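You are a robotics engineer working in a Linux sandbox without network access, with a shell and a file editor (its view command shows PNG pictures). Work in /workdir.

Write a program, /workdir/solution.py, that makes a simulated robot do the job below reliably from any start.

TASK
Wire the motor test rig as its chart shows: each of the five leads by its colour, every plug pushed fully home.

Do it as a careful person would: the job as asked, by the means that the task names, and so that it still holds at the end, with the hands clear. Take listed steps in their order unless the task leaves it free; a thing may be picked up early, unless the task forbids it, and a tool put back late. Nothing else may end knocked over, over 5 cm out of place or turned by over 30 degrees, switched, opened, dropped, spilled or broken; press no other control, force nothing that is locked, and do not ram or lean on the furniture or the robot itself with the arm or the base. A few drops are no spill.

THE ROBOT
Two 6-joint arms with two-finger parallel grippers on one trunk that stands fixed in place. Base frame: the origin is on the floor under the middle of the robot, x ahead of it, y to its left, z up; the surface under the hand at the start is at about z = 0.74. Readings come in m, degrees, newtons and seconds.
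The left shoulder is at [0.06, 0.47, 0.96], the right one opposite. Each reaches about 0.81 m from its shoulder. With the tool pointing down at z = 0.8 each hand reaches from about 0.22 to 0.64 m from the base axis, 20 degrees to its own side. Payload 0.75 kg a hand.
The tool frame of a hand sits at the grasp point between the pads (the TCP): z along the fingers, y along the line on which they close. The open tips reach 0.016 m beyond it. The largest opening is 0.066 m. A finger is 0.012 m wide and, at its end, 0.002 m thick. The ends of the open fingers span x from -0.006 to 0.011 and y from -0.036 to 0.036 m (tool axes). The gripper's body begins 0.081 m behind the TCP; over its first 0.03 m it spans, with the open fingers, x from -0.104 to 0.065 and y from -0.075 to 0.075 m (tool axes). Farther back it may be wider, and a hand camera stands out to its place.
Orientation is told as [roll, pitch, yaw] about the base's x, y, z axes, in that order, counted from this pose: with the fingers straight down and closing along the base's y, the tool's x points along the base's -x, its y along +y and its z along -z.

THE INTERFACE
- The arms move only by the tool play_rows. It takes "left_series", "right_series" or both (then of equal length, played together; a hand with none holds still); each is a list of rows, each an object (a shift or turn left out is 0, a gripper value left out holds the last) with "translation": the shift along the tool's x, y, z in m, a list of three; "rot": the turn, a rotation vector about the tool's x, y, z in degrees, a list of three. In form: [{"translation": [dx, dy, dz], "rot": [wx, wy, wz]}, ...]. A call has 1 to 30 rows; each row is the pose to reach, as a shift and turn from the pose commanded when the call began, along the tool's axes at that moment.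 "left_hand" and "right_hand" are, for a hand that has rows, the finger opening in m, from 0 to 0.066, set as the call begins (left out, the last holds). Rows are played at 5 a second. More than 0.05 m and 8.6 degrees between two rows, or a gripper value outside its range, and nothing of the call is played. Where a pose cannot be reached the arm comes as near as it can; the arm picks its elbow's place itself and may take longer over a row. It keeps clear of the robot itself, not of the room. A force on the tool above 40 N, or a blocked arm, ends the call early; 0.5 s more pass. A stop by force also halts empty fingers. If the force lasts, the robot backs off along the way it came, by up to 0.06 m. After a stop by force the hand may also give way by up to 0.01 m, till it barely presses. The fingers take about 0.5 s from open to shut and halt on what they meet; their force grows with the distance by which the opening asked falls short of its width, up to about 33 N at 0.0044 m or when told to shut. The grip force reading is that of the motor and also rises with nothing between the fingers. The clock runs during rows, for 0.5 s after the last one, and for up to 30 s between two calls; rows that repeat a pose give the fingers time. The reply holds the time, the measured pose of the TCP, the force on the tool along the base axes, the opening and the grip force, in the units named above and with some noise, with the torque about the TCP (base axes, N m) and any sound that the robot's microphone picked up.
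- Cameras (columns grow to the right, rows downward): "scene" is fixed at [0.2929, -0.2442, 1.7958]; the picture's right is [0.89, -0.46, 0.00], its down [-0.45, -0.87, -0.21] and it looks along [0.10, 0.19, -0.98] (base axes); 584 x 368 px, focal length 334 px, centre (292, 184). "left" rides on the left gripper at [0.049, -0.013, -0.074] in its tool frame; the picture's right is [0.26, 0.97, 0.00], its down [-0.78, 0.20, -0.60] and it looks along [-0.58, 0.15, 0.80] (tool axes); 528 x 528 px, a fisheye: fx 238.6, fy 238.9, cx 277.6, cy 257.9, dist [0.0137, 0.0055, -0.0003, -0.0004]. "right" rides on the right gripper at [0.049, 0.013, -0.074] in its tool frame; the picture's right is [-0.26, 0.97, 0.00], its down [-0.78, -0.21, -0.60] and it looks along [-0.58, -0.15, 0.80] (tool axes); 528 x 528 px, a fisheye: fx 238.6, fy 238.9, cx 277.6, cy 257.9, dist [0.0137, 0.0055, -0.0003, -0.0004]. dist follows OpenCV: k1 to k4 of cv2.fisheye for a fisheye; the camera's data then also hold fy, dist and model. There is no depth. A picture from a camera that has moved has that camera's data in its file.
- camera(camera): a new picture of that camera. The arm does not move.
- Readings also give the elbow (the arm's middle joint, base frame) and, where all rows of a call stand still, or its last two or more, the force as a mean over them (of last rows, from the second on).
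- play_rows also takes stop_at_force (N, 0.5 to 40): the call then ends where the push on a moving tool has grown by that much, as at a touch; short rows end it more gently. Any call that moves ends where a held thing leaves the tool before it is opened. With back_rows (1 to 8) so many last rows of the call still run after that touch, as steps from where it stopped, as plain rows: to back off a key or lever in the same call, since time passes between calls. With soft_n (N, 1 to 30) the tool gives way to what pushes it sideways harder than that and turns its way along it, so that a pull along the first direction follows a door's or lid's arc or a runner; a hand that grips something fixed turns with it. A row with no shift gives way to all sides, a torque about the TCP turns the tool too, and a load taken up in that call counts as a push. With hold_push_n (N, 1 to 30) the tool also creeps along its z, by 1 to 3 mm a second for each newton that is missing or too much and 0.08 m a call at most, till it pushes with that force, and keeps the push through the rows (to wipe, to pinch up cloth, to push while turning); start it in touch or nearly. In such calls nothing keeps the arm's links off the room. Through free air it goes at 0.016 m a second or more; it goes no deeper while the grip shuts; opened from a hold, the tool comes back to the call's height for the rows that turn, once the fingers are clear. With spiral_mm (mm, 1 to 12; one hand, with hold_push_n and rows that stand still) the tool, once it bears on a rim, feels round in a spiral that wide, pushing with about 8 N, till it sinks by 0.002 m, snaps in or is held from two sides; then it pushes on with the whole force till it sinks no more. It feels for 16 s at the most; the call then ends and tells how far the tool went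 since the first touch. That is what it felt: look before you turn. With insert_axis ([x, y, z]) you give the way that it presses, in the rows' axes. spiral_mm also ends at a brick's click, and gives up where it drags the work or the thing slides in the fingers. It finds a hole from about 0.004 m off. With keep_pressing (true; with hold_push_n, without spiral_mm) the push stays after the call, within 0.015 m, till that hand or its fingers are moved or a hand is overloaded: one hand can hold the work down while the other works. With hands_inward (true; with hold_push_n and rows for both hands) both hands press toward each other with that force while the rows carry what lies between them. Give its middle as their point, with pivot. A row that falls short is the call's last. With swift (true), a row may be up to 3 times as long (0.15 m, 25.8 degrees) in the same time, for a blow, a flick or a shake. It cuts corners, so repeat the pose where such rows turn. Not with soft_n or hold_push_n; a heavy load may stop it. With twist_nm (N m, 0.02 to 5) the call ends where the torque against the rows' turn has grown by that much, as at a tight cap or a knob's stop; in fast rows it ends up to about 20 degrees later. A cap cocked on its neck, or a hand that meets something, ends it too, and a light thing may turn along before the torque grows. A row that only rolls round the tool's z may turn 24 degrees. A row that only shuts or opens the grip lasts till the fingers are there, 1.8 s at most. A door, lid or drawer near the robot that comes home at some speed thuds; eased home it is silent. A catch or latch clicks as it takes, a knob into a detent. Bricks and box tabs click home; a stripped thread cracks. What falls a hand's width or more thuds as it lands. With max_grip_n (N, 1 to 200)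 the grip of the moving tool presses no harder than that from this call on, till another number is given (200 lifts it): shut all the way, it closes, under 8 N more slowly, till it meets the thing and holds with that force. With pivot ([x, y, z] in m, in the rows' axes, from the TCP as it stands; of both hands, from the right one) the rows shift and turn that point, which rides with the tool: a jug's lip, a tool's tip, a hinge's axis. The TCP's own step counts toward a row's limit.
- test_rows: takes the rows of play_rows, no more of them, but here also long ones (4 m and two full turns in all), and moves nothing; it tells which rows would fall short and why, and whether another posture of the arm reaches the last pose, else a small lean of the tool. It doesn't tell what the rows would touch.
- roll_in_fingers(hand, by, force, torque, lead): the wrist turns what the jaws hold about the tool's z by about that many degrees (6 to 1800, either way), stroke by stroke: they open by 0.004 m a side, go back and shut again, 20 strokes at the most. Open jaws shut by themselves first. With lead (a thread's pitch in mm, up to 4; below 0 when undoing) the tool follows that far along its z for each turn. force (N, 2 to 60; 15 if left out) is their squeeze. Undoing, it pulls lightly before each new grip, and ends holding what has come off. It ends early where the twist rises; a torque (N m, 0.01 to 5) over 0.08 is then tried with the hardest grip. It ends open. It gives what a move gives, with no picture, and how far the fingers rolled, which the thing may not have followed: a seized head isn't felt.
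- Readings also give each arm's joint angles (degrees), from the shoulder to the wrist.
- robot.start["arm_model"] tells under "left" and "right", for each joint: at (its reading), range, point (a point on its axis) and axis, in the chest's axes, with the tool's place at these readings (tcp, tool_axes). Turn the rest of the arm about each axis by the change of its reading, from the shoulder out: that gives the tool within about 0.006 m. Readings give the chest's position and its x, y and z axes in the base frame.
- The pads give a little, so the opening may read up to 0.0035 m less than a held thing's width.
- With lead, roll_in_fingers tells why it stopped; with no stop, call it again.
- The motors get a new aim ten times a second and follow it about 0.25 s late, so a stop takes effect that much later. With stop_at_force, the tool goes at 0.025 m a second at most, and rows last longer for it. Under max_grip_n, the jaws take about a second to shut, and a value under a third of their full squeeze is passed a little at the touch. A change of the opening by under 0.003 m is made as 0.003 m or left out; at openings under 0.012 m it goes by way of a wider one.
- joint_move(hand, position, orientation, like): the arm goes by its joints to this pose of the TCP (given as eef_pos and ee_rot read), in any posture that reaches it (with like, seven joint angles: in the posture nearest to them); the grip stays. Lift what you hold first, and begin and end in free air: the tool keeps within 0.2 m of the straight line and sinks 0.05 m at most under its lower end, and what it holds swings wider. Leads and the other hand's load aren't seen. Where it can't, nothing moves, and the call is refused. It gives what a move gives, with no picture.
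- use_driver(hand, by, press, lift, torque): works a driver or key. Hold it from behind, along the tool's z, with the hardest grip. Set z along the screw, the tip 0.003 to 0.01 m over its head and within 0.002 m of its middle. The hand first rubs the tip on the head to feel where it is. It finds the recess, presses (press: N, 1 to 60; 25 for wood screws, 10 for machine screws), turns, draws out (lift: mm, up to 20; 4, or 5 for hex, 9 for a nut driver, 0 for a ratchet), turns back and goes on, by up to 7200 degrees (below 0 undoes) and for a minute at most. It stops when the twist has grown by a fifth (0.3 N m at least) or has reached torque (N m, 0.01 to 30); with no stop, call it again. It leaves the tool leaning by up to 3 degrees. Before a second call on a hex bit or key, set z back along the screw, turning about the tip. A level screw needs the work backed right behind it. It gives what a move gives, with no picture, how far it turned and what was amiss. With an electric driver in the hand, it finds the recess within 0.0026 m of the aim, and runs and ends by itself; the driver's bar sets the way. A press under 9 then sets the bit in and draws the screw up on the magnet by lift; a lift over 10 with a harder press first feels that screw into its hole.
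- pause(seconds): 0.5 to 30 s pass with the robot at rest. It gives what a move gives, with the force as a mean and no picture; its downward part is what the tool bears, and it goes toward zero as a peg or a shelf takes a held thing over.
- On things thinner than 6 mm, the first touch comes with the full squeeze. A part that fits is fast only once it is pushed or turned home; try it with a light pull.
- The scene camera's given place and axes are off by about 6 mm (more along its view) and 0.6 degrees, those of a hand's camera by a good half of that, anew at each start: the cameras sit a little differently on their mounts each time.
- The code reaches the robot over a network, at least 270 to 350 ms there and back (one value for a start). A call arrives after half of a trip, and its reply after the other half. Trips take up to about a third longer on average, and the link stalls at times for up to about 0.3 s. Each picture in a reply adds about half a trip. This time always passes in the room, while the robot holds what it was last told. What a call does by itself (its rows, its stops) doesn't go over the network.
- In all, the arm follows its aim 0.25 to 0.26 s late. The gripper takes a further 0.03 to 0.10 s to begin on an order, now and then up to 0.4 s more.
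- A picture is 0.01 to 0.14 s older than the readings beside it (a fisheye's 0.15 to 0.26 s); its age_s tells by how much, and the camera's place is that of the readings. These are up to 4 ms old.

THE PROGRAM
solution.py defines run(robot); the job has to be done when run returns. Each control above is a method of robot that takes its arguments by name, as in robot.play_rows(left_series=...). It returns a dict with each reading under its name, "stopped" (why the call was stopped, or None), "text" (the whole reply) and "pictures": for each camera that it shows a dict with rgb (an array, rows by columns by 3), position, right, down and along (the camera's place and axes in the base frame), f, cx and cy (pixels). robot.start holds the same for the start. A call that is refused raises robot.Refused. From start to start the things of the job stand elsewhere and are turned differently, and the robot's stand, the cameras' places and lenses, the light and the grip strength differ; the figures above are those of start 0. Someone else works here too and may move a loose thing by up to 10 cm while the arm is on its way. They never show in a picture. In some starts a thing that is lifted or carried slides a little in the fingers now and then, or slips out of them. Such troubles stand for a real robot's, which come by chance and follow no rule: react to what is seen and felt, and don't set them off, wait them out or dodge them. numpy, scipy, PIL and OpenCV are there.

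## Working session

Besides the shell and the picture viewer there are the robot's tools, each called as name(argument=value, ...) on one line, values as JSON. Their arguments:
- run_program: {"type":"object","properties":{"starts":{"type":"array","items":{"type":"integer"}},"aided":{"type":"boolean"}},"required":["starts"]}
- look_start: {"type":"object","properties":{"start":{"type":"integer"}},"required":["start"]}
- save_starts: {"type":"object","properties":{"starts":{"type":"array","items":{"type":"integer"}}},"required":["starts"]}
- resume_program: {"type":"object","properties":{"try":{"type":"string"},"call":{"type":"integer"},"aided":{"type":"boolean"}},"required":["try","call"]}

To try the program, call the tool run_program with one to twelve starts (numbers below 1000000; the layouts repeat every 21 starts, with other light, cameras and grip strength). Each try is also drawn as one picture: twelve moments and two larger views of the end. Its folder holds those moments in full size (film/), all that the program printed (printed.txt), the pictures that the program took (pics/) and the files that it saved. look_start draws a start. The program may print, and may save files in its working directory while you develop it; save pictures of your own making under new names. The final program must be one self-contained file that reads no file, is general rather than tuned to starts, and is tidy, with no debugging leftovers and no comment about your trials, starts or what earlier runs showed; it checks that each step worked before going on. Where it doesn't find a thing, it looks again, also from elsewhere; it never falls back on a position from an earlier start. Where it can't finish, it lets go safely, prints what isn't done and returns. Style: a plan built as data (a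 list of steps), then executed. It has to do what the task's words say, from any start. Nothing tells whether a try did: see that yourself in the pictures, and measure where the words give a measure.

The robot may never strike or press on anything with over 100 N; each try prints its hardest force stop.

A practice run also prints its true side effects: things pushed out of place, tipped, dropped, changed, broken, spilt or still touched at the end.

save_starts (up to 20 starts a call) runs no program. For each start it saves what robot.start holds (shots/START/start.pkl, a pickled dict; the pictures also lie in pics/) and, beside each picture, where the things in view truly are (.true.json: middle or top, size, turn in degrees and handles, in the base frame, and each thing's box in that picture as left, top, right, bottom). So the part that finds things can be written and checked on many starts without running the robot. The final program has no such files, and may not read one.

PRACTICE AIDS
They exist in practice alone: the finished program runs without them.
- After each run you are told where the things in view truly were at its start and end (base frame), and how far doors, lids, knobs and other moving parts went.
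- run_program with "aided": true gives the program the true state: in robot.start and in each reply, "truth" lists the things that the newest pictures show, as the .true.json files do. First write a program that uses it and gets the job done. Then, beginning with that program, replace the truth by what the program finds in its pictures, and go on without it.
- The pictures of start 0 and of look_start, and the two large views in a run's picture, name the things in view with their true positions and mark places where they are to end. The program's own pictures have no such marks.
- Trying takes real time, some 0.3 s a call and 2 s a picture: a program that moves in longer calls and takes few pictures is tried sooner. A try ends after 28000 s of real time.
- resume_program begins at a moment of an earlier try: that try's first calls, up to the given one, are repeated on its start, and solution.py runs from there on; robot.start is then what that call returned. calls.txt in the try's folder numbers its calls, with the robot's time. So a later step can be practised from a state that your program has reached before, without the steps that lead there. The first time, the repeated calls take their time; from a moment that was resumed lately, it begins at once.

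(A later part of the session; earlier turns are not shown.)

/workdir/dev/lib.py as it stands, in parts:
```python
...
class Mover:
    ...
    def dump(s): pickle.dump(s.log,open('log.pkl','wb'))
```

View /workdir/v/a.png

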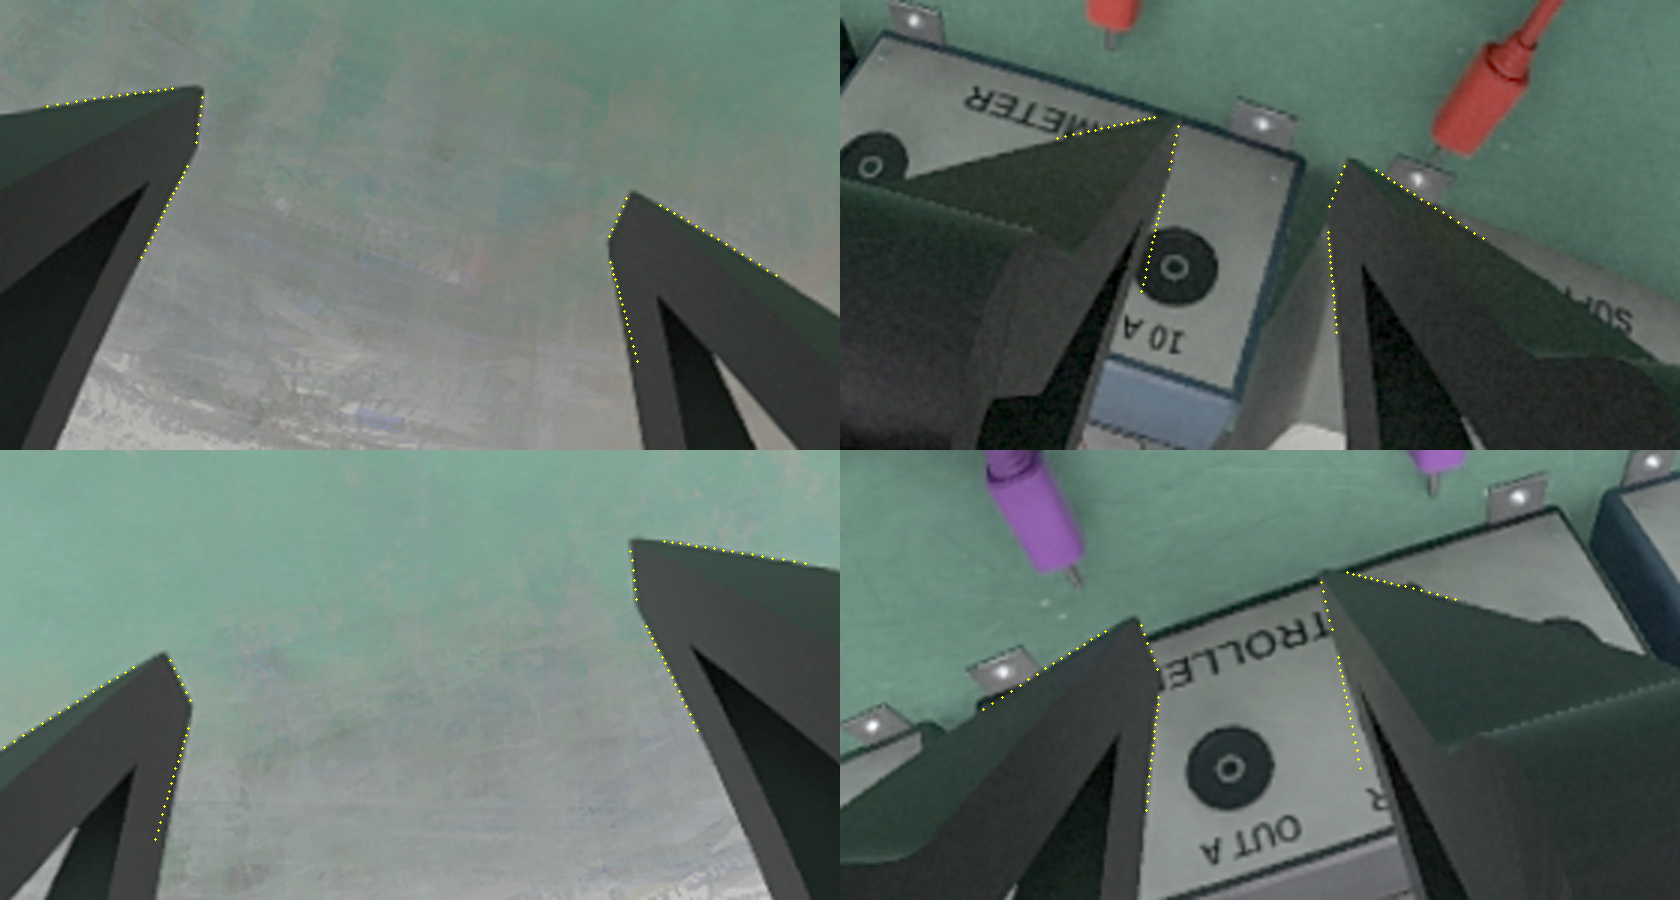

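```bash
mkdir -p /workdir/dev/parts; cd /workdir/dev/parts; cat > 00_head.py <<'EOF'
"""Wire the motor test rig: five leads, ten plugs, thirteen sockets in a row.

Everything is reckoned in the rig's frame: the origin lies on the mat under the middle of the
face plates, x points into the rig, y to the left and z up. The hand cameras find that frame
and, with each picture of the rig, calibrate the soft arms against it.
"""
from collections import namedtuple
from dataclasses import dataclass, field

import cv2
import numpy as np
from scipy.ndimage import gaussian_filter, map_coordinates
from scipy.spatial.transform import Rotation

HANDS = ("left", "right")
SIDE = {"left": 1, "right": -1}

# The rig's front, from left to right.
SOCKETS = ("SUPPLY EARTH", "SUPPLY MINUS", "SUPPLY PLUS", "AMMETER 10 A", "AMMETER mA", "AMMETER COM",
           "CONTROLLER GND", "CONTROLLER POWER", "CONTROLLER OUT A", "CONTROLLER OUT B",
           "MOTOR A", "MOTOR B", "MOTOR TACHO")
SOCKET_Y = (303 - np.array([0, 48, 96, 163, 207, 251, 316, 360, 404, 448, 514, 560, 606])) / 1000
SOCKET_X, SOCKET_Z, SOCKET_RADIUS = -0.0009, 0.045, 0.0107
RED_SOCKET = 2
FRAMED_PLATES = ((0.1623, 0.0297), (0.0084, -0.1664), (-0.1877, -0.3262))
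PLATE_Z = (0.002, 0.0711)

EOF
cat > 10_geometry.py <<'EOF'

# ---------------------------------------------------------------- geometry

def turn(rotvec):
    return cv2.Rodrigues(np.asarray(rotvec, float))[0]


def turn_of(matrix):
    return Rotation.from_matrix(matrix).as_rotvec()


def about_x(angle):
    c, s = np.cos(angle), np.sin(angle)
    return np.array([[1, 0, 0], [0, c, -s], [0, s, c]])


def about_y(angle):
    c, s = np.cos(angle), np.sin(angle)
    return np.array([[c, 0, s], [0, 1, 0], [-s, 0, c]])


def about_z(angle):
    c, s = np.cos(angle), np.sin(angle)
    return np.array([[c, -s, 0], [s, c, 0], [0, 0, 1.0]])


def unit(vectors):
    return vectors / (np.linalg.norm(vectors, axis=-1, keepdims=True) + 1e-12)


def wrap(angle):
    return (angle + np.pi) % (2 * np.pi) - np.pi


class Pose:
    """A place p and axes R (as columns)."""

    def __init__(self, p, R):
        self.p, self.R = np.asarray(p, float), R

    def __matmul__(self, other):
        return Pose(self.p + self.R @ other.p, self.R @ other.R)

    def inverse(self):
        return Pose(-self.R.T @ self.p, self.R.T)

    def apply(self, points):
        return self.p + np.asarray(points) @ self.R.T

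    def shifted(self, shift):
        return Pose(self.p + shift, self.R)

    def nudged(self, step):
        """Shifted by step[:3] and turned about its own place by the rotation vector step[3:]."""
        return Pose(self.p + step[:3], turn(step[3:6]) @ self.R)

    def step_to(self, other):
        return np.r_[other.p - self.p, turn_of(other.R @ self.R.T)]


class View:
    """A picture, its lens and the pose of its camera."""

    def __init__(self, picture, pose=None):
        self.picture, self.rgb = picture, picture["rgb"]
        self.focal = np.array([picture["f"], picture.get("fy", picture["f"])])
        self.centre = np.array([picture["cx"], picture["cy"]])
        self.dist = picture.get("dist")
        if pose is None:
            u, _, vt = np.linalg.svd(np.array([picture["right"], picture["down"], picture["along"]]).T)
            pose = Pose(picture["position"], u @ vt)
        self.pose = pose

    def at(self, pose):
        return View(self.picture, pose)

    def project(self, points):
        q = (np.asarray(points) - self.pose.p) @ self.pose.R
        if self.dist is None:
            return q[..., :2] / np.maximum(q[..., 2:], 1e-3) * self.focal + self.centre
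        radius = np.hypot(q[..., 0], q[..., 1]) + 1e-12
        angle = np.arctan2(radius, q[..., 2])
        k, a2 = self.dist, angle * angle
        bent = angle * (1 + a2 * (k[0] + a2 * (k[1] + a2 * (k[2] + a2 * k[3]))))
        return q[..., :2] * (bent / radius)[..., None] * self.focal + self.centre

    def covers(self, pixels):
        size = np.array(self.rgb.shape[1::-1])
        inside = np.all((pixels > 3) & (pixels < size - 4), axis=-1)
        if self.dist is None:
            return inside
        return inside & (np.linalg.norm(pixels - self.centre, axis=-1) < 1.1 * self.focal[0])


def sample(image, pixels):
    pixels = pixels.astype(np.float32)
    return cv2.remap(image, pixels[..., 0], pixels[..., 1], cv2.INTER_LINEAR)


Outline = namedtuple("Outline", "points along lighter")


def find_edges(view, image, outline, reach):
    """Seek a dark-to-light edge within reach pixels of each outline point: found, pixel, normal."""
    pixels = view.project(outline.points)
    tangent = unit(view.project(outline.points + 1e-4 * unit(outline.along)) - pixels)
    normal = np.stack([-tangent[:, 1], tangent[:, 0]], 1)
    spread = ((view.project(outline.points + 1e-4 * unit(outline.lighter)) - pixels) * normal).sum(1)
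    normal *= np.where(spread < 0, -1, 1)[:, None]
    offsets = np.arange(-reach - 1.5, reach + 1.6, 0.5)
    probes = (pixels[:, None, None] + offsets[None, :, None, None] * normal[:, None, None]
              + np.array([-1, 0, 1])[None, None, :, None] * tangent[:, None, None])
    profile = map_coordinates(image, [probes[..., 1], probes[..., 0]], order=1).mean(2)
    contrast = (profile[:, 4:] - profile[:, :-4]) / (profile[:, 4:] + profile[:, :-4] + 12)
    slope, offsets = profile[:, 3:-1] - profile[:, 1:-3], offsets[2:-2]
    best = 1 + np.argmax((slope * (contrast > 0.1) * (1 - 0.4 * (offsets / reach) ** 2))[:, 1:-1], 1)
    rows = np.arange(len(pixels))
    before, peak, after = (slope[rows, best + k] for k in (-1, 0, 1))
    offset = offsets[best] + 0.5 * np.clip(0.5 * (before - after) / np.minimum(before - 2 * peak + after, -1e-3), -1, 1)
    found = ((contrast[rows, best] > 0.1) & (peak >= np.maximum(before, after))
             & (np.abs(spread) > 0.045) & view.covers(pixels))
    return found, pixels + offset[:, None] * normal, normal


def robust_fit(residuals, start, mean, prior, scale, rounds=4):
    """Gauss-Newton with Cauchy weights and a Gaussian prior: estimate, data's information, residuals."""
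    x = np.array(start, float)
    for _ in range(rounds):
        r = residuals(x)
        jacobian = np.stack([(residuals(x + 1e-6 * e) - r) / 1e-6 for e in np.eye(len(x))], 1)
        weighted = jacobian.T / (scale ** 2 + r ** 2)
        information = weighted @ jacobian
        x = x - np.linalg.solve(information + prior, weighted @ r + prior @ (x - mean))
    return x, information, residuals(x)

EOF
cat > 20_kinematics.py <<'EOF'

# ---------------------------------------------------------------- the arms' kinematics

DOWN = np.diag([-1.0, 1.0, -1.0])
UPPER_ARM, FOREARM, HAND_LENGTH = np.array([0.0595, 0, 0.3]), 0.3, 0.1997
JOINT_RANGE = np.radians([[-170, 170], [-100, 67], [5, 172], [-165, 165], [0, 122], [-168, 168]])


def tool_axes(yaw, tilt, roll=0.0):
    """Fingers leaning forward by tilt, rolled about the forward line, which heads along yaw (radians)."""
    return about_z(yaw) @ about_x(roll) @ about_y(-tilt) @ DOWN


def shoulder_of(hand):
    return np.array([0.06, 0.47 * SIDE[hand], 0.96])


def linkage(hand, q):
    """The tool's pose in the base frame, and a point on each joint's axis and its direction."""
    sign, shoulder = -SIDE[hand], shoulder_of(hand)
    waist = about_z(sign * q[0])
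    elbow = shoulder + waist @ about_y(q[1]) @ UPPER_ARM
    forearm = waist @ about_y(q[1] + q[2]) @ about_z(sign * q[3])
    wrist = elbow + FOREARM * forearm[:, 2]
    R = forearm @ about_y(q[4]) @ about_z(sign * q[5])
    points = np.array([shoulder, shoulder, elbow, wrist, wrist, wrist])
    axes = np.array([[0, 0, sign], waist[:, 1], waist[:, 1], sign * forearm[:, 2], forearm[:, 1], sign * R[:, 2]])
    return Pose(wrist + HAND_LENGTH * R[:, 2], R), points, axes


def forward(hand, q):
    return linkage(hand, q)[0]


def jacobian(hand, q):
    pose, points, axes = linkage(hand, q)
    return np.vstack([np.cross(axes, pose.p - points).T, axes.T])


def gravity_load(hand, q):
    """Roughly the torque (N m) that the arm's weight puts on each joint."""
    pose, points, axes = linkage(hand, q)
    weights = (((points[1] + points[2]) / 2, 7.8, 2), ((points[2] + points[3]) / 2, 6.9, 3),
               (pose.apply([-0.01, 0, -0.11]), 7.8, 6))
    load = np.zeros(6)
    for centre, weight, joints in weights:
        lever = centre - points[:joints]
        load[:joints] += weight * (axes[:joints, 1] * lever[:, 0] - axes[:joints, 0] * lever[:, 1])
    return load


def inverse(hand, pose):
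    """Joint angles for a tool pose in the base frame, elbow up; the arm is stretched if it is too far."""
    sign, upper = -SIDE[hand], np.linalg.norm(UPPER_ARM)
    wrist = pose.p - HAND_LENGTH * pose.R[:, 2] - shoulder_of(hand)
    span = np.clip(np.linalg.norm(wrist), 0.05, upper + FOREARM - 1e-6)
    azimuth, lean = np.arctan2(wrist[1], wrist[0]), np.arctan2(np.hypot(wrist[0], wrist[1]), wrist[2])
    first = lean - np.arccos((upper ** 2 + span ** 2 - FOREARM ** 2) / (2 * upper * span))
    first -= np.arctan2(UPPER_ARM[0], UPPER_ARM[2])
    second = lean + np.arccos((FOREARM ** 2 + span ** 2 - upper ** 2) / (2 * FOREARM * span))
    M = (about_z(azimuth) @ about_y(second)).T @ pose.R
    return np.array([sign * azimuth, first, second - first, sign * np.arctan2(M[1, 2], M[0, 2]),
                     np.arccos(np.clip(M[2, 2], -1, 1)), sign * np.arctan2(M[2, 1], -M[2, 0])])


def within_range(q):
    return bool(np.all((q > JOINT_RANGE[:, 0]) & (q < JOINT_RANGE[:, 1])))


def read_pose(reply, hand):
    angles = Rotation.from_euler("xyz", reply[hand + "_ee_rot"], degrees=True)
    return Pose(reply[hand + "_eef_pos"], angles.as_matrix() @ DOWN)

EOF
cat > 30_calibration.py <<'EOF'

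# ---------------------------------------------------------------- seeing the rig and the fingers

def rig_outline():
    """The rims of the sockets and the borders of the framed face plates."""
    parts = []
    angles = np.arange(20) * np.pi / 10
    radial = np.stack([0 * angles, np.cos(angles), np.sin(angles)], 1)
    for y in SOCKET_Y:
        parts.append(([SOCKET_X, y, SOCKET_Z] + SOCKET_RADIUS * radial, radial))
    for left, right in FRAMED_PLATES:
        for z, up in zip(PLATE_Z, (1, -1)):
            parts.append((np.linspace([0, left - 0.006, z], [0, right + 0.006, z], 24), np.tile([0, 0, up], (24, 1))))
        for y, inward in ((left, -1), (right, 1)):
            parts.append((np.linspace([0, y, 0.01], [0, y, 0.064], 9), np.tile([0, inward, 0], (9, 1))))
    points, lighter = (np.vstack(column).astype(float) for column in zip(*parts))
    return Outline(points, np.cross(lighter, [1, 0, 0]), lighter)


RIG_OUTLINE = rig_outline()


def plate_image(view):
    """Light where the grey plates are; sockets of any colour, frames and the mat are darker."""
    return gaussian_filter(view.rgb.min(2).astype(np.float32), 0.6)


def find_discs(view, depth):
    """Dark discs on the upright plane x = depth: their (y, z) on it and their pixels."""
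    cell = 0.0015
    z, y = np.meshgrid(SOCKET_Z + np.arange(0.09, -0.09, -cell), np.arange(0.55, -0.55, -cell), indexing="ij")
    pixels = view.project(np.stack([np.full_like(z, depth), y, z], -1))
    image = np.log(sample(plate_image(view), pixels) + 8)

    def mean_over(mask):
        return cv2.filter2D(image, -1, (mask / mask.sum()).astype(np.float32))

    score = np.zeros_like(image)
    for radius in (0.0088, 0.0107, 0.013):
        half = int(1.45 * radius / cell) + 1
        dy, dx = np.mgrid[-half:half + 1, -half:half + 1]
        distance, angle = np.hypot(dx, dy) * cell / radius, np.arctan2(dy, dx)
        disc, ring = (distance > 0.3) & (distance < 0.85), (distance > 1.1) & (distance < 1.45)
        whole = mean_over(disc)
        sectors = [np.cos(angle - k * np.pi / 4) > 0.92 for k in range(8)]
        steps = [mean_over(ring & s) - np.maximum(mean_over(disc & s), whole) for s in sectors]
        score = np.maximum(score, np.min(steps, 0))
    score = cv2.GaussianBlur(score, (0, 0), 1)
    peaks = (score == cv2.dilate(score, np.ones((13, 13)))) & (score > 0.2)
    return np.stack([y[peaks], z[peaks]], 1), pixels[peaks]


def match_sockets(view, depth, window):
    """Lay the row's pattern over the discs: the best score, its lead over other rows, {socket: pixel}."""
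    places, pixels = find_discs(view, depth)
    rgb = cv2.blur(view.rgb, (5, 5)).astype(float)[pixels[:, 1].astype(int), pixels[:, 0].astype(int)]
    red = rgb[:, 0] > 1.5 * rgb[:, 1] + 5
    rows = []
    for a, b in np.argwhere(places[:, None, 0] - places[None, :, 0] > 0.03):
        span = places[b] - places[a]
        if abs(span[1]) > 0.15 * abs(span[0]) + 0.002:
            continue
        scale = span[0] / (SOCKET_Y[None] - SOCKET_Y[:, None] + 1e-9)
        for i, j in np.argwhere((scale > 0.82) & (scale < 1.22) & (abs(places[a, 0] - SOCKET_Y) < window)[:, None]):
            row = places[a] + span * ((SOCKET_Y - SOCKET_Y[i]) / (SOCKET_Y[j] - SOCKET_Y[i]))[:, None]
            gaps = np.linalg.norm(row[:, None] - places[None], axis=2)
            nearest, fit = gaps.argmin(1), np.clip(1 - (gaps.min(1) / 0.008) ** 2, 0, 1)
            score = fit @ np.where(red[nearest], np.where(np.arange(13) == RED_SOCKET, 3, -2), 1)
            rows.append((score, {k: nearest[k] for k in np.flatnonzero(fit)}))
    if not rows:
        return 0, 0, {}
    score, best = max(rows, key=lambda row: row[0])
    rival = max((s for s, row in rows if not set(row.items()) & set(best.items())), default=0)
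    return score, score - rival, {k: pixels[n] for k, n in best.items()}


def locate_by_rig(view, tool, covariance):
    """Refine a hand's pose from its picture of the rig: the pose and the picture's information, or None."""
    mount, prior = tool.inverse() @ view.pose, np.linalg.inv(covariance)
    doubt = np.sqrt(np.trace(covariance[:3, :3]))

    def moved(step):
        return view.at(tool.nudged(step) @ mount)

    step, reaches = np.zeros(6), (3, 2, 2)
    if doubt > 0.004:
        depths = (-0.04, 0, 0.04) if doubt > 0.03 else (0,)
        score, lead, matches = max((match_sockets(view, d, 0.02 + 3 * doubt) for d in depths), key=lambda m: m[0])
        if score < 2.5 or lead < 0.8:
            return None
        centres = np.array([[SOCKET_X, SOCKET_Y[k], SOCKET_Z] for k in matches])
        seen = np.array(list(matches.values()))
        for scale in (30, 6, 1.5):
            step = robust_fit(lambda x: (moved(x).project(centres) - seen).ravel(), step, 0, prior, scale)[0]
        reaches = (4, 4, 3, 2, 2)
    image = plate_image(view)
    for reach in reaches:
        found, pixels, normals = find_edges(moved(step), image, RIG_OUTLINE, reach)
        if found.sum() < 25:
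            return None

        def misses(x):
            return ((moved(x).project(RIG_OUTLINE.points[found]) - pixels[found]) * normals[found]).sum(1)

        step, information, left_over = robust_fit(misses, step, 0, prior, 0.2 * reach)
    if np.mean(np.abs(left_over) < 0.7) < 0.6:
        return None
    step = robust_fit(misses, step, step, 0.02 * prior, 0.4, rounds=3)[0]
    return tool.nudged(step), 0.4 * information


def finger_outline(opening):
    """The edges round the two fingertips, in the tool frame."""
    edges = (((0.0096, 0.0016, 0.016), (0.0158, 0.0145, -0.014), (1, 0.5, 0), 16),
             ((0.0096, 0, 0.016), (-0.0007, 0, 0.016), (0, -1, 0.3), 6),
             ((-0.0007, 0, 0.016), (-0.0036, 0, -0.014), (-0.3, -1, 0), 16))
    parts = []
    for mirror in np.array([[1, -1, 1], [1, 1, 1]]):
        for start, end, lighter, count in edges:
            along = np.subtract(end, start)
            points = start + along * np.linspace(0.15, 0.85, count)[:, None] + [0, opening / 2, 0]
            parts.append([v * mirror for v in (points, np.tile(along, (count, 1)), np.tile(lighter, (count, 1)))])
    return Outline(*(np.vstack(column).astype(float) for column in zip(*parts)))


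def fit_mount(views, mount, opening):
    """Where the camera truly sits on its hand, from the outline of the open fingers; None if unclear."""
    image = gaussian_filter(np.max([v.rgb[..., 1] for v in views], 0).astype(np.float32), 0.6)
    outline, prior = finger_outline(opening), np.diag(np.r_[[0.005] * 3, [0.003] * 3] ** -2.0)

    def moved(step):
        return views[0].at(mount.nudged(step))

    def contrast(step):
        light, dark = (moved(step).project(outline.points + s * 0.0012 * unit(outline.lighter)) for s in (1, -1))
        return np.log((sample(image, light[None]) + 10) / (sample(image, dark[None]) + 10)).clip(-0.5, 0.7).sum()

    grid = np.mgrid[-0.012:0.0121:0.002, -0.012:0.0121:0.002, -0.015:0.0151:0.003].reshape(3, -1).T
    step = max((np.r_[mount.R @ shift, 0, 0, 0] for shift in grid), key=contrast)
    for reach in (6, 4, 2):
        found, pixels, normals = find_edges(moved(step), image, outline, reach)
        step, _, left_over = robust_fit(
            lambda x: ((moved(x).project(outline.points) - pixels) * normals).sum(1)[found], step, 0, prior, 0.2 * reach)
    return mount.nudged(step) if np.sum(np.abs(left_over) < 0.7) > 0.6 * len(found) else None


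class Calibration:
    """Turns joint readings into true tool poses in the rig's frame, and learns from each sight of the rig.

    Unknowns: the rig's place and heading; for each arm its joint offsets, the joints' give under
    the arm's weight, and a small shift and turn of the tool.
    """
    RIG_GUESS = np.array([0.53, 0.0, 0.74, 0.0])
    SPREAD = np.r_[0.04, 0.08, 0.004, 0.02,
                   np.tile(np.r_[0.012, 0.015, 0.02, 0.035, 0.035, 0.035, 0, 0.0015, 0.002, 0.012, 0.006, 0.004,
                                 [0.0025] * 3, [0.008] * 3], 2)] + 1e-9
    USUAL_LOAD = np.array([0, 5.5, 2.9, 0, 0, 0])
    UNMODELLED = np.diag(np.r_[[0.0006] * 3, [0.003] * 3] ** 2)

    def __init__(self):
        self.values = np.zeros(len(self.SPREAD))
        self.covariance = np.diag(self.SPREAD ** 2)
        self.sightings = []
        self.local = dict.fromkeys(HANDS)

    @staticmethod
    def block(hand):
        return slice(4, 22) if hand == "left" else slice(22, 40)

    def base(self):
        """The robot's base frame, as seen from the rig."""
        place = self.RIG_GUESS + self.values[:4]
        return Pose(place[:3], about_z(place[3])).inverse()

    def modelled(self, hand, q):
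        own, load = self.values[self.block(hand)], gravity_load(hand, q) - self.USUAL_LOAD
        return self.base() @ forward(hand, q + own[:6] + own[6:12] * load) @ Pose(own[12:15], turn(own[15:18]))

    def sensitivity(self, hand, q):
        pose, both = self.modelled(hand, q), np.kron(np.eye(2), self.base().R)
        joints = both @ jacobian(hand, q)
        result = np.zeros((6, len(self.values)))
        result[:3, :3] = -self.base().R
        result[:, 3] = -np.r_[-pose.p[1], pose.p[0], 0, 0, 0, 1]
        result[:, self.block(hand)] = np.hstack([joints, joints * (gravity_load(hand, q) - self.USUAL_LOAD),
                                                 np.kron(np.eye(2), pose.R)])
        return result

    def pose(self, hand, q):
        pose = self.modelled(hand, q)
        if self.local[hand] is None:
            return pose
        seen_at, correction = self.local[hand]
        return pose.nudged(correction * np.exp(-np.sum((q - seen_at) ** 2) / 0.5))

    def joints(self, hand, pose):
        """The readings at which the tool truly stands at this pose."""
        aim = pose
        for _ in range(3):
            q = inverse(hand, self.base().inverse() @ aim)
            aim = aim.nudged(self.pose(hand, q).step_to(pose).clip(-0.1, 0.1))
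        return inverse(hand, self.base().inverse() @ aim)

    def doubt(self, hand, q):
        sensitivity = self.sensitivity(hand, q)
        return sensitivity @ self.covariance @ sensitivity.T + 2 * self.UNMODELLED

    def learn(self, hand, q, pose, information):
        weight = np.linalg.solve(np.eye(6) + information @ self.UNMODELLED, information)
        self.sightings.append((hand, q, pose, weight))
        for _ in range(3 if len(self.sightings) < 8 else 1):
            total, pull = np.diag(self.SPREAD ** -2.0), -self.values / self.SPREAD ** 2
            for seen_hand, seen_q, seen_pose, seen_weight in self.sightings:
                miss = self.modelled(seen_hand, seen_q).step_to(seen_pose)
                sensitivity = self.sensitivity(seen_hand, seen_q)
                trust = 1 if seen_pose is pose else 1 / (1 + miss @ seen_weight @ miss / 30)
                total = total + trust * sensitivity.T @ seen_weight @ sensitivity
                pull = pull + trust * sensitivity.T @ seen_weight @ miss
            self.covariance = np.linalg.inv(total)
            self.values = self.values + self.covariance @ pull
        self.local[hand] = q, self.UNMODELLED @ weight @ self.modelled(hand, q).step_to(pose)

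EOF
cd ..; cat > core.py <<'EOF'
import glob as _g
for _f in sorted(_g.glob('/workdir/dev/parts/*.py')): exec(compile(open(_f).read(),_f,'exec'))
import pickle, json, time, sys
np.set_printoptions(precision=4,suppress=True,linewidth=180)
def save(n,im): cv2.imwrite('/workdir/v/'+n+'.png',np.ascontiguousarray(im[...,::-1] if im.ndim==3 else im))
def grid(ims,n):
    ims=list(ims)
    while len(ims)%n: ims.append(np.zeros_like(ims[0]))
    return np.vstack([np.hstack(ims[i:i+n]) for i in range(0,len(ims),n)])
def loadpic(f):
    f=f.replace('.png',''); d=json.load(open(f+'.json')); d['rgb']=cv2.imread(f+'.png')[...,::-1].copy(); return d
EOF
cat > t_cal.py <<'EOF'
from core import *
for st in (0,3):
    log=pickle.load(open(f'/workdir/runs/003_start{st}/log.pkl','rb')); s0=pickle.load(open(f'/workdir/shots/{st}/start.pkl','rb'))
    C=Calibration()
    for h in HANDS:
        E=[e for e in log if e['tag'].startswith('pic') and e['h']==h]
        given=read_pose(s0,h).inverse()@View(s0['pictures'][h]).pose
        t=time.time(); mount=fit_mount([View(s0['pictures'][h])]+[View(e['pic']) for e in E[:2]],given,0.066); print(h,given.step_to(mount)*1000,time.time()-t)
        R=[];t=time.time()
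        for i,e in enumerate(E):
            v=View(e['pic']); q=inverse(h,v.pose@given.inverse()); tool=C.modelled(h,q); cov=C.doubt(h,q)
            L=locate_by_rig(v.at(tool@mount),tool,cov)
            if L is None: print(i,'none'); continue
            C.learn(h,q,*L); d=tool.step_to(C.pose(h,q))
            if i<5: print(i,'doubt',(np.sqrt(np.diag(cov))*1000).round(1),'moved',(d*1000).round(1),'pic sd',(np.sqrt(np.diag(np.linalg.inv(L[1])))*1000).round(1))
            else: R.append(d)
        print('rms',np.sqrt(np.mean(np.square(R),0))*1000,(time.time()-t)/len(E))
    print(C.values[:4]+C.RIG_GUESS); print(C.values[4:].reshape(2,-1).round(3))
EOF
python3 t_cal.py
```

```text
left [ 2.155   0.666  -4.6454  1.7001  0.0957  1.4572] 0.1531238555908203
0 doubt [40.9 80.7 10.2 44.1 31.  46.8] moved [ -7.1  25.5   0.1  16.6 -11.7 -22.5] pic sd [0.9 0.6 0.9 1.6 5.2 2.2]
1 none
2 doubt [2.3 1.5 1.7 6.  8.1 6.1] moved [ 0.3 -0.5 -1.2  3.9  2.2 -1. ] pic sd [ 1.3  0.9  2.7  2.7 18.   4.9]
3 doubt [ 1.8  3.4  1.9 11.5 13.2 10.4] moved [ 0.4  2.3 -1.2  8.8  0.   4.1] pic sd [0.8 0.2 0.6 1.5 4.8 2. ]
4 doubt [2.5 1.5 2.4 7.1 6.4 5.8] moved [-0.3  0.   1.3 -1.  -2.8  2.4] pic sd [0.4 0.3 0.5 0.7 3.8 1.1]
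rms [0.2667 0.2395 0.2119 0.5927 0.6798 0.8259] 0.06619739532470703
right [-2.5013  0.2245  2.5246 -0.1443 -0.7126 -5.0223] 0.14239788055419922
0 doubt [10.2 10.3  9.6 44.1 31.2 43.5] moved [ 6.1  8.3  4.  -7.7 -3.2 34.2] pic sd [0.7 0.5 0.6 1.2 3.9 1.6]
1 doubt [ 2.9  1.6  1.6  6.1 10.3  7.5] moved [-2.3  0.9 -1.2  1.5  2.5  4.7] pic sd [0.4 0.3 1.  0.8 6.8 1.5]
2 doubt [1.8 1.2 2.  6.3 7.8 5.2] moved [ 0.1  0.   0.7  0.2 -1.1 -1.5] pic sd [0.7 0.4 0.9 0.8 5.6 1.6]
3 doubt [1.  1.2 1.1 4.7 5.7 4.8] moved [-0.3 -0.3 -0.4 -2.1 -0.4 -1.7] pic sd [0.4 0.3 0.3 1.1 3.6 1.7]
4 doubt [1.3 1.2 1.5 5.3 6.  5. ] moved [-0.1 -0.   0.4  1.1  1.2 -0.1] pic sd [0.6 0.4 0.9 0.7 5.3 1.3]
rms [0.2154 0.2116 0.316  0.8622 1.1422 0.5776] 0.049413267771402994
[ 0.5418 -0.0249  0.7446  0.0038]
[[ 0.007  0.001 -0.003 -0.03   0.003  0.004  0.    -0.    -0.     0.001  0.001  0.    -0.002  0.001 -0.001 -0.002  0.003  0.   ]
 [ 0.008  0.003 -0.012 -0.01  -0.003 -0.018  0.    -0.    -0.    -0.003  0.001  0.    -0.001  0.001  0.     0.003  0.004 -0.001]]
left [-4.6416  0.2155  6.9741  0.5636 -0.4476  0.6469] 0.1537613868713379
0 doubt [40.9 80.7 10.2 44.1 31.  46.8] moved [ -9.2 -21.8  -2.5  -7.3  -0.7  13.5] pic sd [0.7 0.5 0.8 1.3 4.5 1.8]
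1 none
2 doubt [2.2 1.5 1.6 5.9 8.  6.1] moved [ 0.5 -0.1 -0.8  0.5 -1.6 -0.7] pic sd [ 1.   1.6  2.8  4.4 18.3  8.4]
3 doubt [ 1.7  3.6  1.9 11.5 13.  10. ] moved [ 0.2  0.5 -0.4  3.   5.5  1.9] pic sd [0.5 0.2 0.4 1.  3.7 1.5]
4 doubt [2.4 1.5 2.3 7.  6.2 5.8] moved [-0.5 -0.1 -0.  -0.5 -3.9  0.4] pic sd [0.4 0.3 0.5 0.7 3.7 1.3]
rms [0.2818 0.287  0.1857 0.8627 1.2707 1.0463] 0.06698175271352132
right [ 5.5071  3.4979 -5.4806 -2.7023 -0.4413  1.0157] 0.16145539283752441
0 doubt [10.2 10.3  9.6 44.2 31.  43.6] moved [  8.6  -6.8   2.6 -45.   16.1 -27.4] pic sd [0.7 0.6 0.6 1.5 3.8 2. ]
1 doubt [ 2.9  1.6  1.5  6.2 10.4  7.4] moved [-3.7 -0.7 -1.5  2.4  5.3  4.7] pic sd [0.7 0.5 0.9 1.2 7.2 2.6]
2 doubt [1.8 1.2 2.  6.3 7.7 5.4] moved [ 0.4 -0.6  0.7  0.4 -1.4  1.8] pic sd [0.6 0.4 0.8 0.9 4.8 1.6]
3 doubt [1.  1.2 1.1 4.7 5.6 4.9] moved [-0.1  0.5 -0.1 -0.4 -5.3  0.4] pic sd [0.5 0.4 0.3 1.5 3.8 2.5]
4 doubt [1.3 1.2 1.5 5.3 5.9 5. ] moved [ 0.   0.1 -0.1  0.2  3.2 -0.2] pic sd [0.6 0.4 0.9 0.9 5.2 1.2]
rms [0.2791 0.2192 0.2747 0.8098 2.2144 0.884 ] 0.050224717458089194
[ 0.5353  0.0174  0.7429 -0.0093]
[[ 0.011  0.003 -0.    -0.005 -0.003  0.021  0.     0.    -0.     0.003 -0.001 -0.    -0.001  0.001 -0.001 -0.002 -0.002 -0.001]
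 [-0.006  0.002  0.004 -0.013  0.046  0.017  0.     0.    -0.001 -0.003 -0.004 -0.    -0.002  0.001 -0.001  0.003  0.     0.   ]]
```

```bash
cd /workdir/dev; cat > parts/40_arm.py <<'EOF'

# ---------------------------------------------------------------- moving an arm

class Halted(Exception):
    """A move ended before its last row."""


class Arm:
    """One arm, moved by true tool poses in the rig's frame, with its sag and friction made up for."""

    def __init__(self, robot, hand, calibration):
        self.robot, self.hand, self.calibration = robot, hand, calibration
        self.note(robot.start)
        self.given_mount = read_pose(robot.start, hand).inverse() @ View(robot.start["pictures"][hand]).pose
        self.mount = self.given_mount
        self.lag_error = np.zeros((2, 6))
        self.guess_command()

    def note(self, reply):
        self.q = inverse(self.hand, read_pose(reply, self.hand))
        self.opening = reply[self.hand + "_opening"]
        self.force = np.array(reply.get(self.hand + "_mean force", reply[self.hand + "_contact_force"]))
        self.text = reply["text"]

    def guess_command(self):
        self.command, self.in_step = self.q - self.lags(self.q).mean(0), False

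    @property
    def pose(self):
        return self.calibration.pose(self.hand, self.q)

    def joints(self, pose):
        return self.calibration.joints(self.hand, pose)

    def lags(self, q):
        """By how much each joint rests beyond its command after turning up (row 0) or down (row 1)."""
        shoulder = 0.2 + 0.26 * gravity_load(self.hand, q)[1]
        usual = [[-0.12, 0.25, -0.05, -0.2, -0.22, -0.2], [0.2, shoulder, 0.8, 0.35, 0.32, 0.2]]
        return np.radians(usual) + self.lag_error

    def jump(self, pose):
        """Go by the robot's own joint move, after which the commanded pose is known exactly."""
        q = self.joints(pose)
        command = q - self.lags(q).mean(0)
        aim = forward(self.hand, command)
        angles = Rotation.from_matrix(aim.R @ DOWN).as_euler("xyz", degrees=True)
        self.note(self.robot.joint_move(hand=self.hand, position=aim.p.tolist(), orientation=angles.tolist(),
                                        like=np.insert(np.degrees(command), 2, 0).tolist()))
        self.command, self.in_step = command, True

    def play(self, commands, opening=None, **options):
        """Play joint commands as rows; long steps between them are split."""
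        series, last = [], self.command
        for command in commands:
            step = forward(self.hand, last).step_to(forward(self.hand, command))
            parts = 1 + int(max(np.linalg.norm(step[:3]) / 0.043, np.linalg.norm(step[3:]) / 0.13))
            series += list(np.linspace(last, command, parts + 1)[1:])
            last = command
        if opening is not None:
            options[self.hand + "_hand"] = opening
        for first in range(0, len(series), 30):
            here, batch = forward(self.hand, self.command).inverse(), series[first:first + 30]
            steps = [here @ forward(self.hand, command) for command in batch]
            rows = [{"translation": s.p.tolist(), "rot": np.degrees(turn_of(s.R)).tolist()} for s in steps]
            reply = self.robot.play_rows(**{self.hand + "_series": rows}, **options)
            self.note(reply)
            self.command = batch[-1]
            if reply["stopped"]:
                self.guess_command()
                raise Halted(reply["stopped"])

    def follow(self, path, rest=1, **options):
        """Lead the joints through these readings."""
        start, lag, last, commands = self.q, self.q - self.command, self.q, []
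        heading = np.zeros(6)
        for q in path:
            moving = np.abs(q - last) > np.radians(0.03)
            heading, last = np.where(moving, np.sign(q - last), heading), np.where(moving, q, last)
            up, down = self.lags(q)
            commands.append(q - np.where(heading > 0, up, np.where(heading < 0, down, lag)))
        self.play(commands + commands[-1:] * rest, **options)
        return start, heading

    def travel(self, pose, **options):
        """Go to a pose through free air, straight in joint space."""
        goal = self.joints(pose)
        step = self.pose.step_to(pose)
        count = 2 + int(max(np.linalg.norm(step[:3]) / 0.03, np.abs(goal - self.q).max() / 0.12))
        ease = (1 - np.cos(np.linspace(0, np.pi, count + 1)[1:, None])) / 2
        self.follow(self.q + ease * (goal - self.q), **options)

    def glide(self, pose, stride=0.008, **options):
        """Go to a pose on a straight line, and learn how the joints lag."""
        here = self.pose
        step = here.step_to(pose)
        count = 1 + int(max(np.linalg.norm(step[:3]) / stride, np.linalg.norm(step[3:]) / (5 * stride)))
        start, heading = self.follow([self.joints(here.nudged(step * k / count)) for k in range(1, count + 1)], **options)
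        surprise = (self.q - self.command - self.lags(self.q)).clip(-0.006, 0.006)
        moved = (self.q - start) * heading > np.radians(0.15)
        self.lag_error += 0.6 * surprise * np.array([moved & (heading > 0), moved & (heading < 0)])
        self.lag_error = self.lag_error.clip(-0.012, 0.012)

    def grip(self, opening, **options):
        self.play([self.command] * 3, opening=opening, **options)

    def look(self):
        """Take a picture, calibrate on the rig if it shows, and return the view in the rig's frame."""
        view = View(self.robot.camera(camera=self.hand)["pictures"][self.hand])
        self.q = inverse(self.hand, view.pose @ self.given_mount.inverse())
        self.sight(view, self.q)
        return view.at(self.pose @ self.mount)

    def sight(self, view, q):
        tool = self.calibration.modelled(self.hand, q)
        located = locate_by_rig(view.at(tool @ self.mount), tool, self.calibration.doubt(self.hand, q))
        if located:
            self.calibration.learn(self.hand, q, *located)
        return located is not None

EOF
cat > /workdir/solution.py <<'EOF'
import sys; sys.path.insert(0,'/workdir/dev')
from core import *
class Spy:
    def __init__(s,r): s.r=r; s.start=r.start; s.Refused=r.Refused; s.truth=None; s.n=0
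    def __getattr__(s,k):
        def f(**kw):
            r=getattr(s.r,k)(**kw); s.n+=1
            if 'truth' in r: s.truth=r['truth']
            ex=[l for l in r['text'].split('\n') if not l.startswith(('left','right','chest','clock','head','taken'))]
            if ex: print('  call',s.n,ex)
            return r
        return f
def run(robot):
    robot=Spy(robot); C=Calibration(); A={h:Arm(robot,h,C) for h in HANDS}; d=np.radians; keep=[]
    for h,a in A.items(): a.jump(Pose([-0.22,0.32*SIDE[h],0.25],tool_axes(0,d(10))))
    for h,a in A.items():
        V=[]
        for p,R in (([-0.14,0.14,0.17],(0,45,-15)),([-0.12,0.2,0.15],(-15,30,0))):
            s=SIDE[h]; a.travel(Pose(np.array(p)*[1,s,1],tool_axes(d(R[0]*s),d(R[1]),d(R[2]*s))))
            v=View(robot.camera(camera=h)['pictures'][h]); V.append((v,inverse(h,v.pose@a.given_mount.inverse())))
        a.mount=fit_mount([v for v,q in V],a.given_mount,a.opening)
        print(h,[a.sight(v,q) for v,q in V],C.values[:4]+C.RIG_GUESS)
        a.travel(Pose([-0.2,0.3*SIDE[h],0.2],tool_axes(0,d(20))))
    a=A['left']; b=A['right']
    def plug():
        t=min((t for t in robot.truth if t['name']=='red test plug'),key=lambda t:np.linalg.norm(C.base().apply(t['centre'])-a.pose.p))
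        return t
    def show(tag,goal=None):
        print(robot.n,tag,'tcp',(a.pose.p*1000).round(1),'F',a.force,'open',a.opening,'' if goal is None else ('err',(goal.step_to(a.pose)*1000).round(1)))
    def look(arm,tag):
        v=arm.look(); keep.append((tag,arm.hand,v.picture,v.pose.p,v.pose.R,a.pose.p,a.pose.R,robot.truth))
        t=plug(); print('   ',tag,'plug',t['centre'],t['yaw'],t['tilt'],'in rig',(C.base().apply(np.add(t['centre'],[0,0,C.values[2]]))*1000).round(1))
    c=C.base().apply([0.492,0.079,0.746]); c[2]=0.006; tilt=d(30)
    R=tool_axes(0,tilt); hold=np.array([0.0095,0,0.0097]) # plug centre in tool
    grasp=Pose(c-R@hold,R); print('apex z',grasp.apply([0.0097,0,0.016]))
    a.travel(grasp.shifted([-0.005,0,0.04]),opening=0.034); look(a,'pre')
    a.glide(grasp.shifted([0,0,0.008])); show('above',grasp); look(a,'above')
    a.glide(grasp,0.003); show('down',grasp); a.glide(grasp,0.003); show('down',grasp)
    a.grip(0); show('shut',grasp); look(a,'shut')
    inhand=a.pose.inverse()@Pose(c,np.eye(3))
    a.glide(grasp.shifted([-0.01,0,0.05])); show('up'); look(a,'up')
    def at(gap,roll=0): return Pose([SOCKET_X-0.029-gap,SOCKET_Y[5],SOCKET_Z],about_x(d(roll)))@inhand.inverse()
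    a.glide(at(0.03,-12)); show('30',at(0.03,-12)); look(a,'30')
    b.travel(Pose([-0.09,-0.09,0.11],tool_axes(d(55),d(35)))); b.travel(Pose([-0.075,-0.05,0.075],tool_axes(d(65),d(35))))
    look(b,'obs')
    for g in (0.015,0.007,0.003):
        a.glide(at(g,-12),0.004); show(str(g),at(g,-12)); look(a,str(g)); show('after',at(g,-12))
    look(b,'obs3')
    for g in (0,-0.003,-0.006,-0.009,-0.012,-0.015,-0.018,-0.021,-0.024,-0.027,-0.03):
        q=a.joints(at(g,-12)); up,down=a.lags(q); a.play([q-np.where(q-a.joints(at(g+0.003,-12))>0,up,down)]*3); show(str(g),at(0,-12)); print('     dq',np.degrees(a.q-a.command).round(2))
        if g in(-0.006,-0.018,-0.03): look(b,'obs'+str(g))
    look(a,'in')
    a.glide(a.pose); a.grip(0.028); a.glide(a.pose.shifted([-0.02,0,0.04])); look(a,'free'); look(b,'obsfree')
    pickle.dump(keep,open('keep.pkl','wb'))
EOF
```

```text
(no output)
```

run_program(starts=[0], aided=true)

```text
start 0: the program ran to its end; ended at 83 s after 54 calls; force stops 0; side effects: none; picture: runs/004_start0/film.png
truly, at the start (base frame, m): red test lead middle [0.371, 0.125, 0.742]; red test plug middle [0.494, 0.167, 0.746], turned 89.0 degrees; red test plug middle [0.492, 0.079, 0.746], turned 89.0 degrees; yellow test lead middle [0.277, -0.172, 0.743]; yellow test plug middle [0.39, -0.125, 0.746], turned 87.0 degrees; yellow test plug middle [0.406, -0.212, 0.746], turned 92.0 degrees; black test lead middle [0.333, 0.279, 0.742]; black test plug middle [0.461, 0.262, 0.746], turned 63.0 degrees; black test plug middle [0.421, 0.184, 0.746], turned 63.0 degrees; blue test lead middle [0.266, -0.186, 0.744]; blue test plug middle [0.395, -0.177, 0.746], turned 77.0 degrees; blue test plug middle [0.371, -0.261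, 0.746], turned 77.0 degrees; purple test lead middle [0.365, -0.097, 0.742]; purple test plug middle [0.482, -0.146, 0.746], turned 86.0 degrees
truly, at the end (base frame, m): red test lead middle [0.387, 0.087, 0.742]; red test plug middle [0.494, 0.167, 0.746], turned 90.0 degrees; red test plug middle [0.516, 0.003, 0.746], turned 75.0 degrees; yellow test lead middle [0.277, -0.172, 0.743]; yellow test plug middle [0.39, -0.125, 0.746], turned 87.0 degrees; black test lead middle [0.333, 0.279, 0.742]; black test plug middle [0.461, 0.262, 0.746], turned 63.0 degrees; blue test lead middle [0.266, -0.186, 0.744]; purple test lead middle [0.365, -0.097, 0.742]; purple test plug middle [0.492, -0.059, 0.746], turned 88.0 degrees; purple test plug middle [0.482, -0.146, 0.746], turned 86.0 degrees
0 90 in rig [-30.3  44.7  46. ]
33 after tcp [-26.2  52.6  60.2] F [-2.1  2.2  1.3] open 0.0108 ('err', array([ 1. , -2. ,  0.4, -0.2, -1.7,  2.8]))
    obs3 plug [0.512, 0.022, 0.786] 90.0 90 in rig [-29.8  45.1  46. ]
35 0 tcp [-24.8  54.7  59.8] F [-3.71  4.4   1.15] open 0.0108 ('err', array([-0.5,  0.1,  0.1,  1.4, -2.2,  3.9]))
     dq [ 0.23  0.33  1.1  -0.33 -0.16  0.75]
36 -0.003 tcp [-23.7  53.1  60. ] F [-5.58  4.99  1.16] open 0.0108 ('err', array([ 0.6, -1.5,  0.3,  1.3, -0.4,  0.7]))
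     dq [ 0.44  0.29  1.11 -0.18 -0.08  0.66]
37 -0.006 tcp [-23.4  51.8  59.3] F [-6.89  5.49  1.48] open 0.0108 ('err', array([ 0.9, -2.8, -0.4,  2.5,  3.2, -1.7]))
     dq [ 0.68  0.24  1.28 -0.05  0.    0.67]
    obs-0.006 plug [0.515, 0.02, 0.785] 90.0 90 in rig [-26.5  43.3  45. ]
39 -0.009 tcp [-23.4  49.1  57.4] F [-8.95  5.73  2.09] open 0.0108 ('err', array([ 0.9, -5.5, -2.4,  2.2,  6.6, -5. ]))
     dq [1.03 0.46 1.17 0.08 0.03 0.79]
40 -0.012 tcp [-23.4  47.5  56.8] F [-10.58   7.31   1.87] open 0.0108 ('err', array([ 0.9, -7.1, -3. ,  5.2,  8.7, -8.3]))
     dq [1.35 0.42 1.33 0.02 0.17 0.9 ]
41 -0.015 tcp [-23.1  45.1  55.9] F [-12.16   7.44   1.87] open 0.0108 ('err', array([  1.1,  -9.5,  -3.8,   6.5,  12.3, -12.4]))
     dq [1.65 0.52 1.21 0.22 0.37 0.81]
42 -0.018 tcp [-22.9  43.7  55.2] F [-12.78   8.28   1.85] open 0.0108 ('err', array([  1.3, -10.9,  -4.5,   7.8,  15.9, -14.8]))
     dq [1.9  0.46 1.38 0.32 0.45 0.86]
    obs-0.018 plug [0.515, 0.012, 0.781] 89.0 89 in rig [-26.5  35.4  41. ]
44 -0.021 tcp [-22.7  40.9  53.9] F [-14.74   8.33   2.2 ] open 0.0108 ('err', array([  1.5, -13.7,  -5.9,   7.6,  19.4, -19.8]))
     dq [2.22 0.65 1.21 0.55 0.54 0.75]
45 -0.024 tcp [-22.5  39.6  53.5] F [-15.9    9.01   2.48] open 0.0108 ('err', array([  1.7, -15. ,  -6.3,  12.2,  21.6, -24. ]))
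     dq [2.5  0.59 1.35 0.5  0.76 0.74]
46 -0.027 tcp [-22.6  38.   52.8] F [-17.53   9.81   2.63] open 0.0108 ('err', array([  1.6, -16.6,  -6.9,  12.2,  23.3, -29.1]))
     dq [2.77 0.41 1.8  0.51 0.55 0.8 ]
47 -0.03 tcp [-22.4  35.4  51.9] F [-18.28  10.03   2.73] open 0.0108 ('err', array([  1.8, -19.2,  -7.8,  13.6,  26.9, -33.2]))
     dq [3.08 0.55 1.61 0.68 0.78 0.73]
    obs-0.03 plug [0.515, 0.004, 0.778] 88.0 88 in rig [-26.5  27.5  38. ]
    in plug [0.515, 0.004, 0.778] 88.0 88 in rig [-26.6  27.8  38. ]
    free plug [0.516, 0.003, 0.746] 75.0 90 in rig [-26.1  27.4   6. ]
    obsfree plug [0.516, 0.003, 0.746] 75.0 90 in rig [-25.9  27.4   6. ]
```

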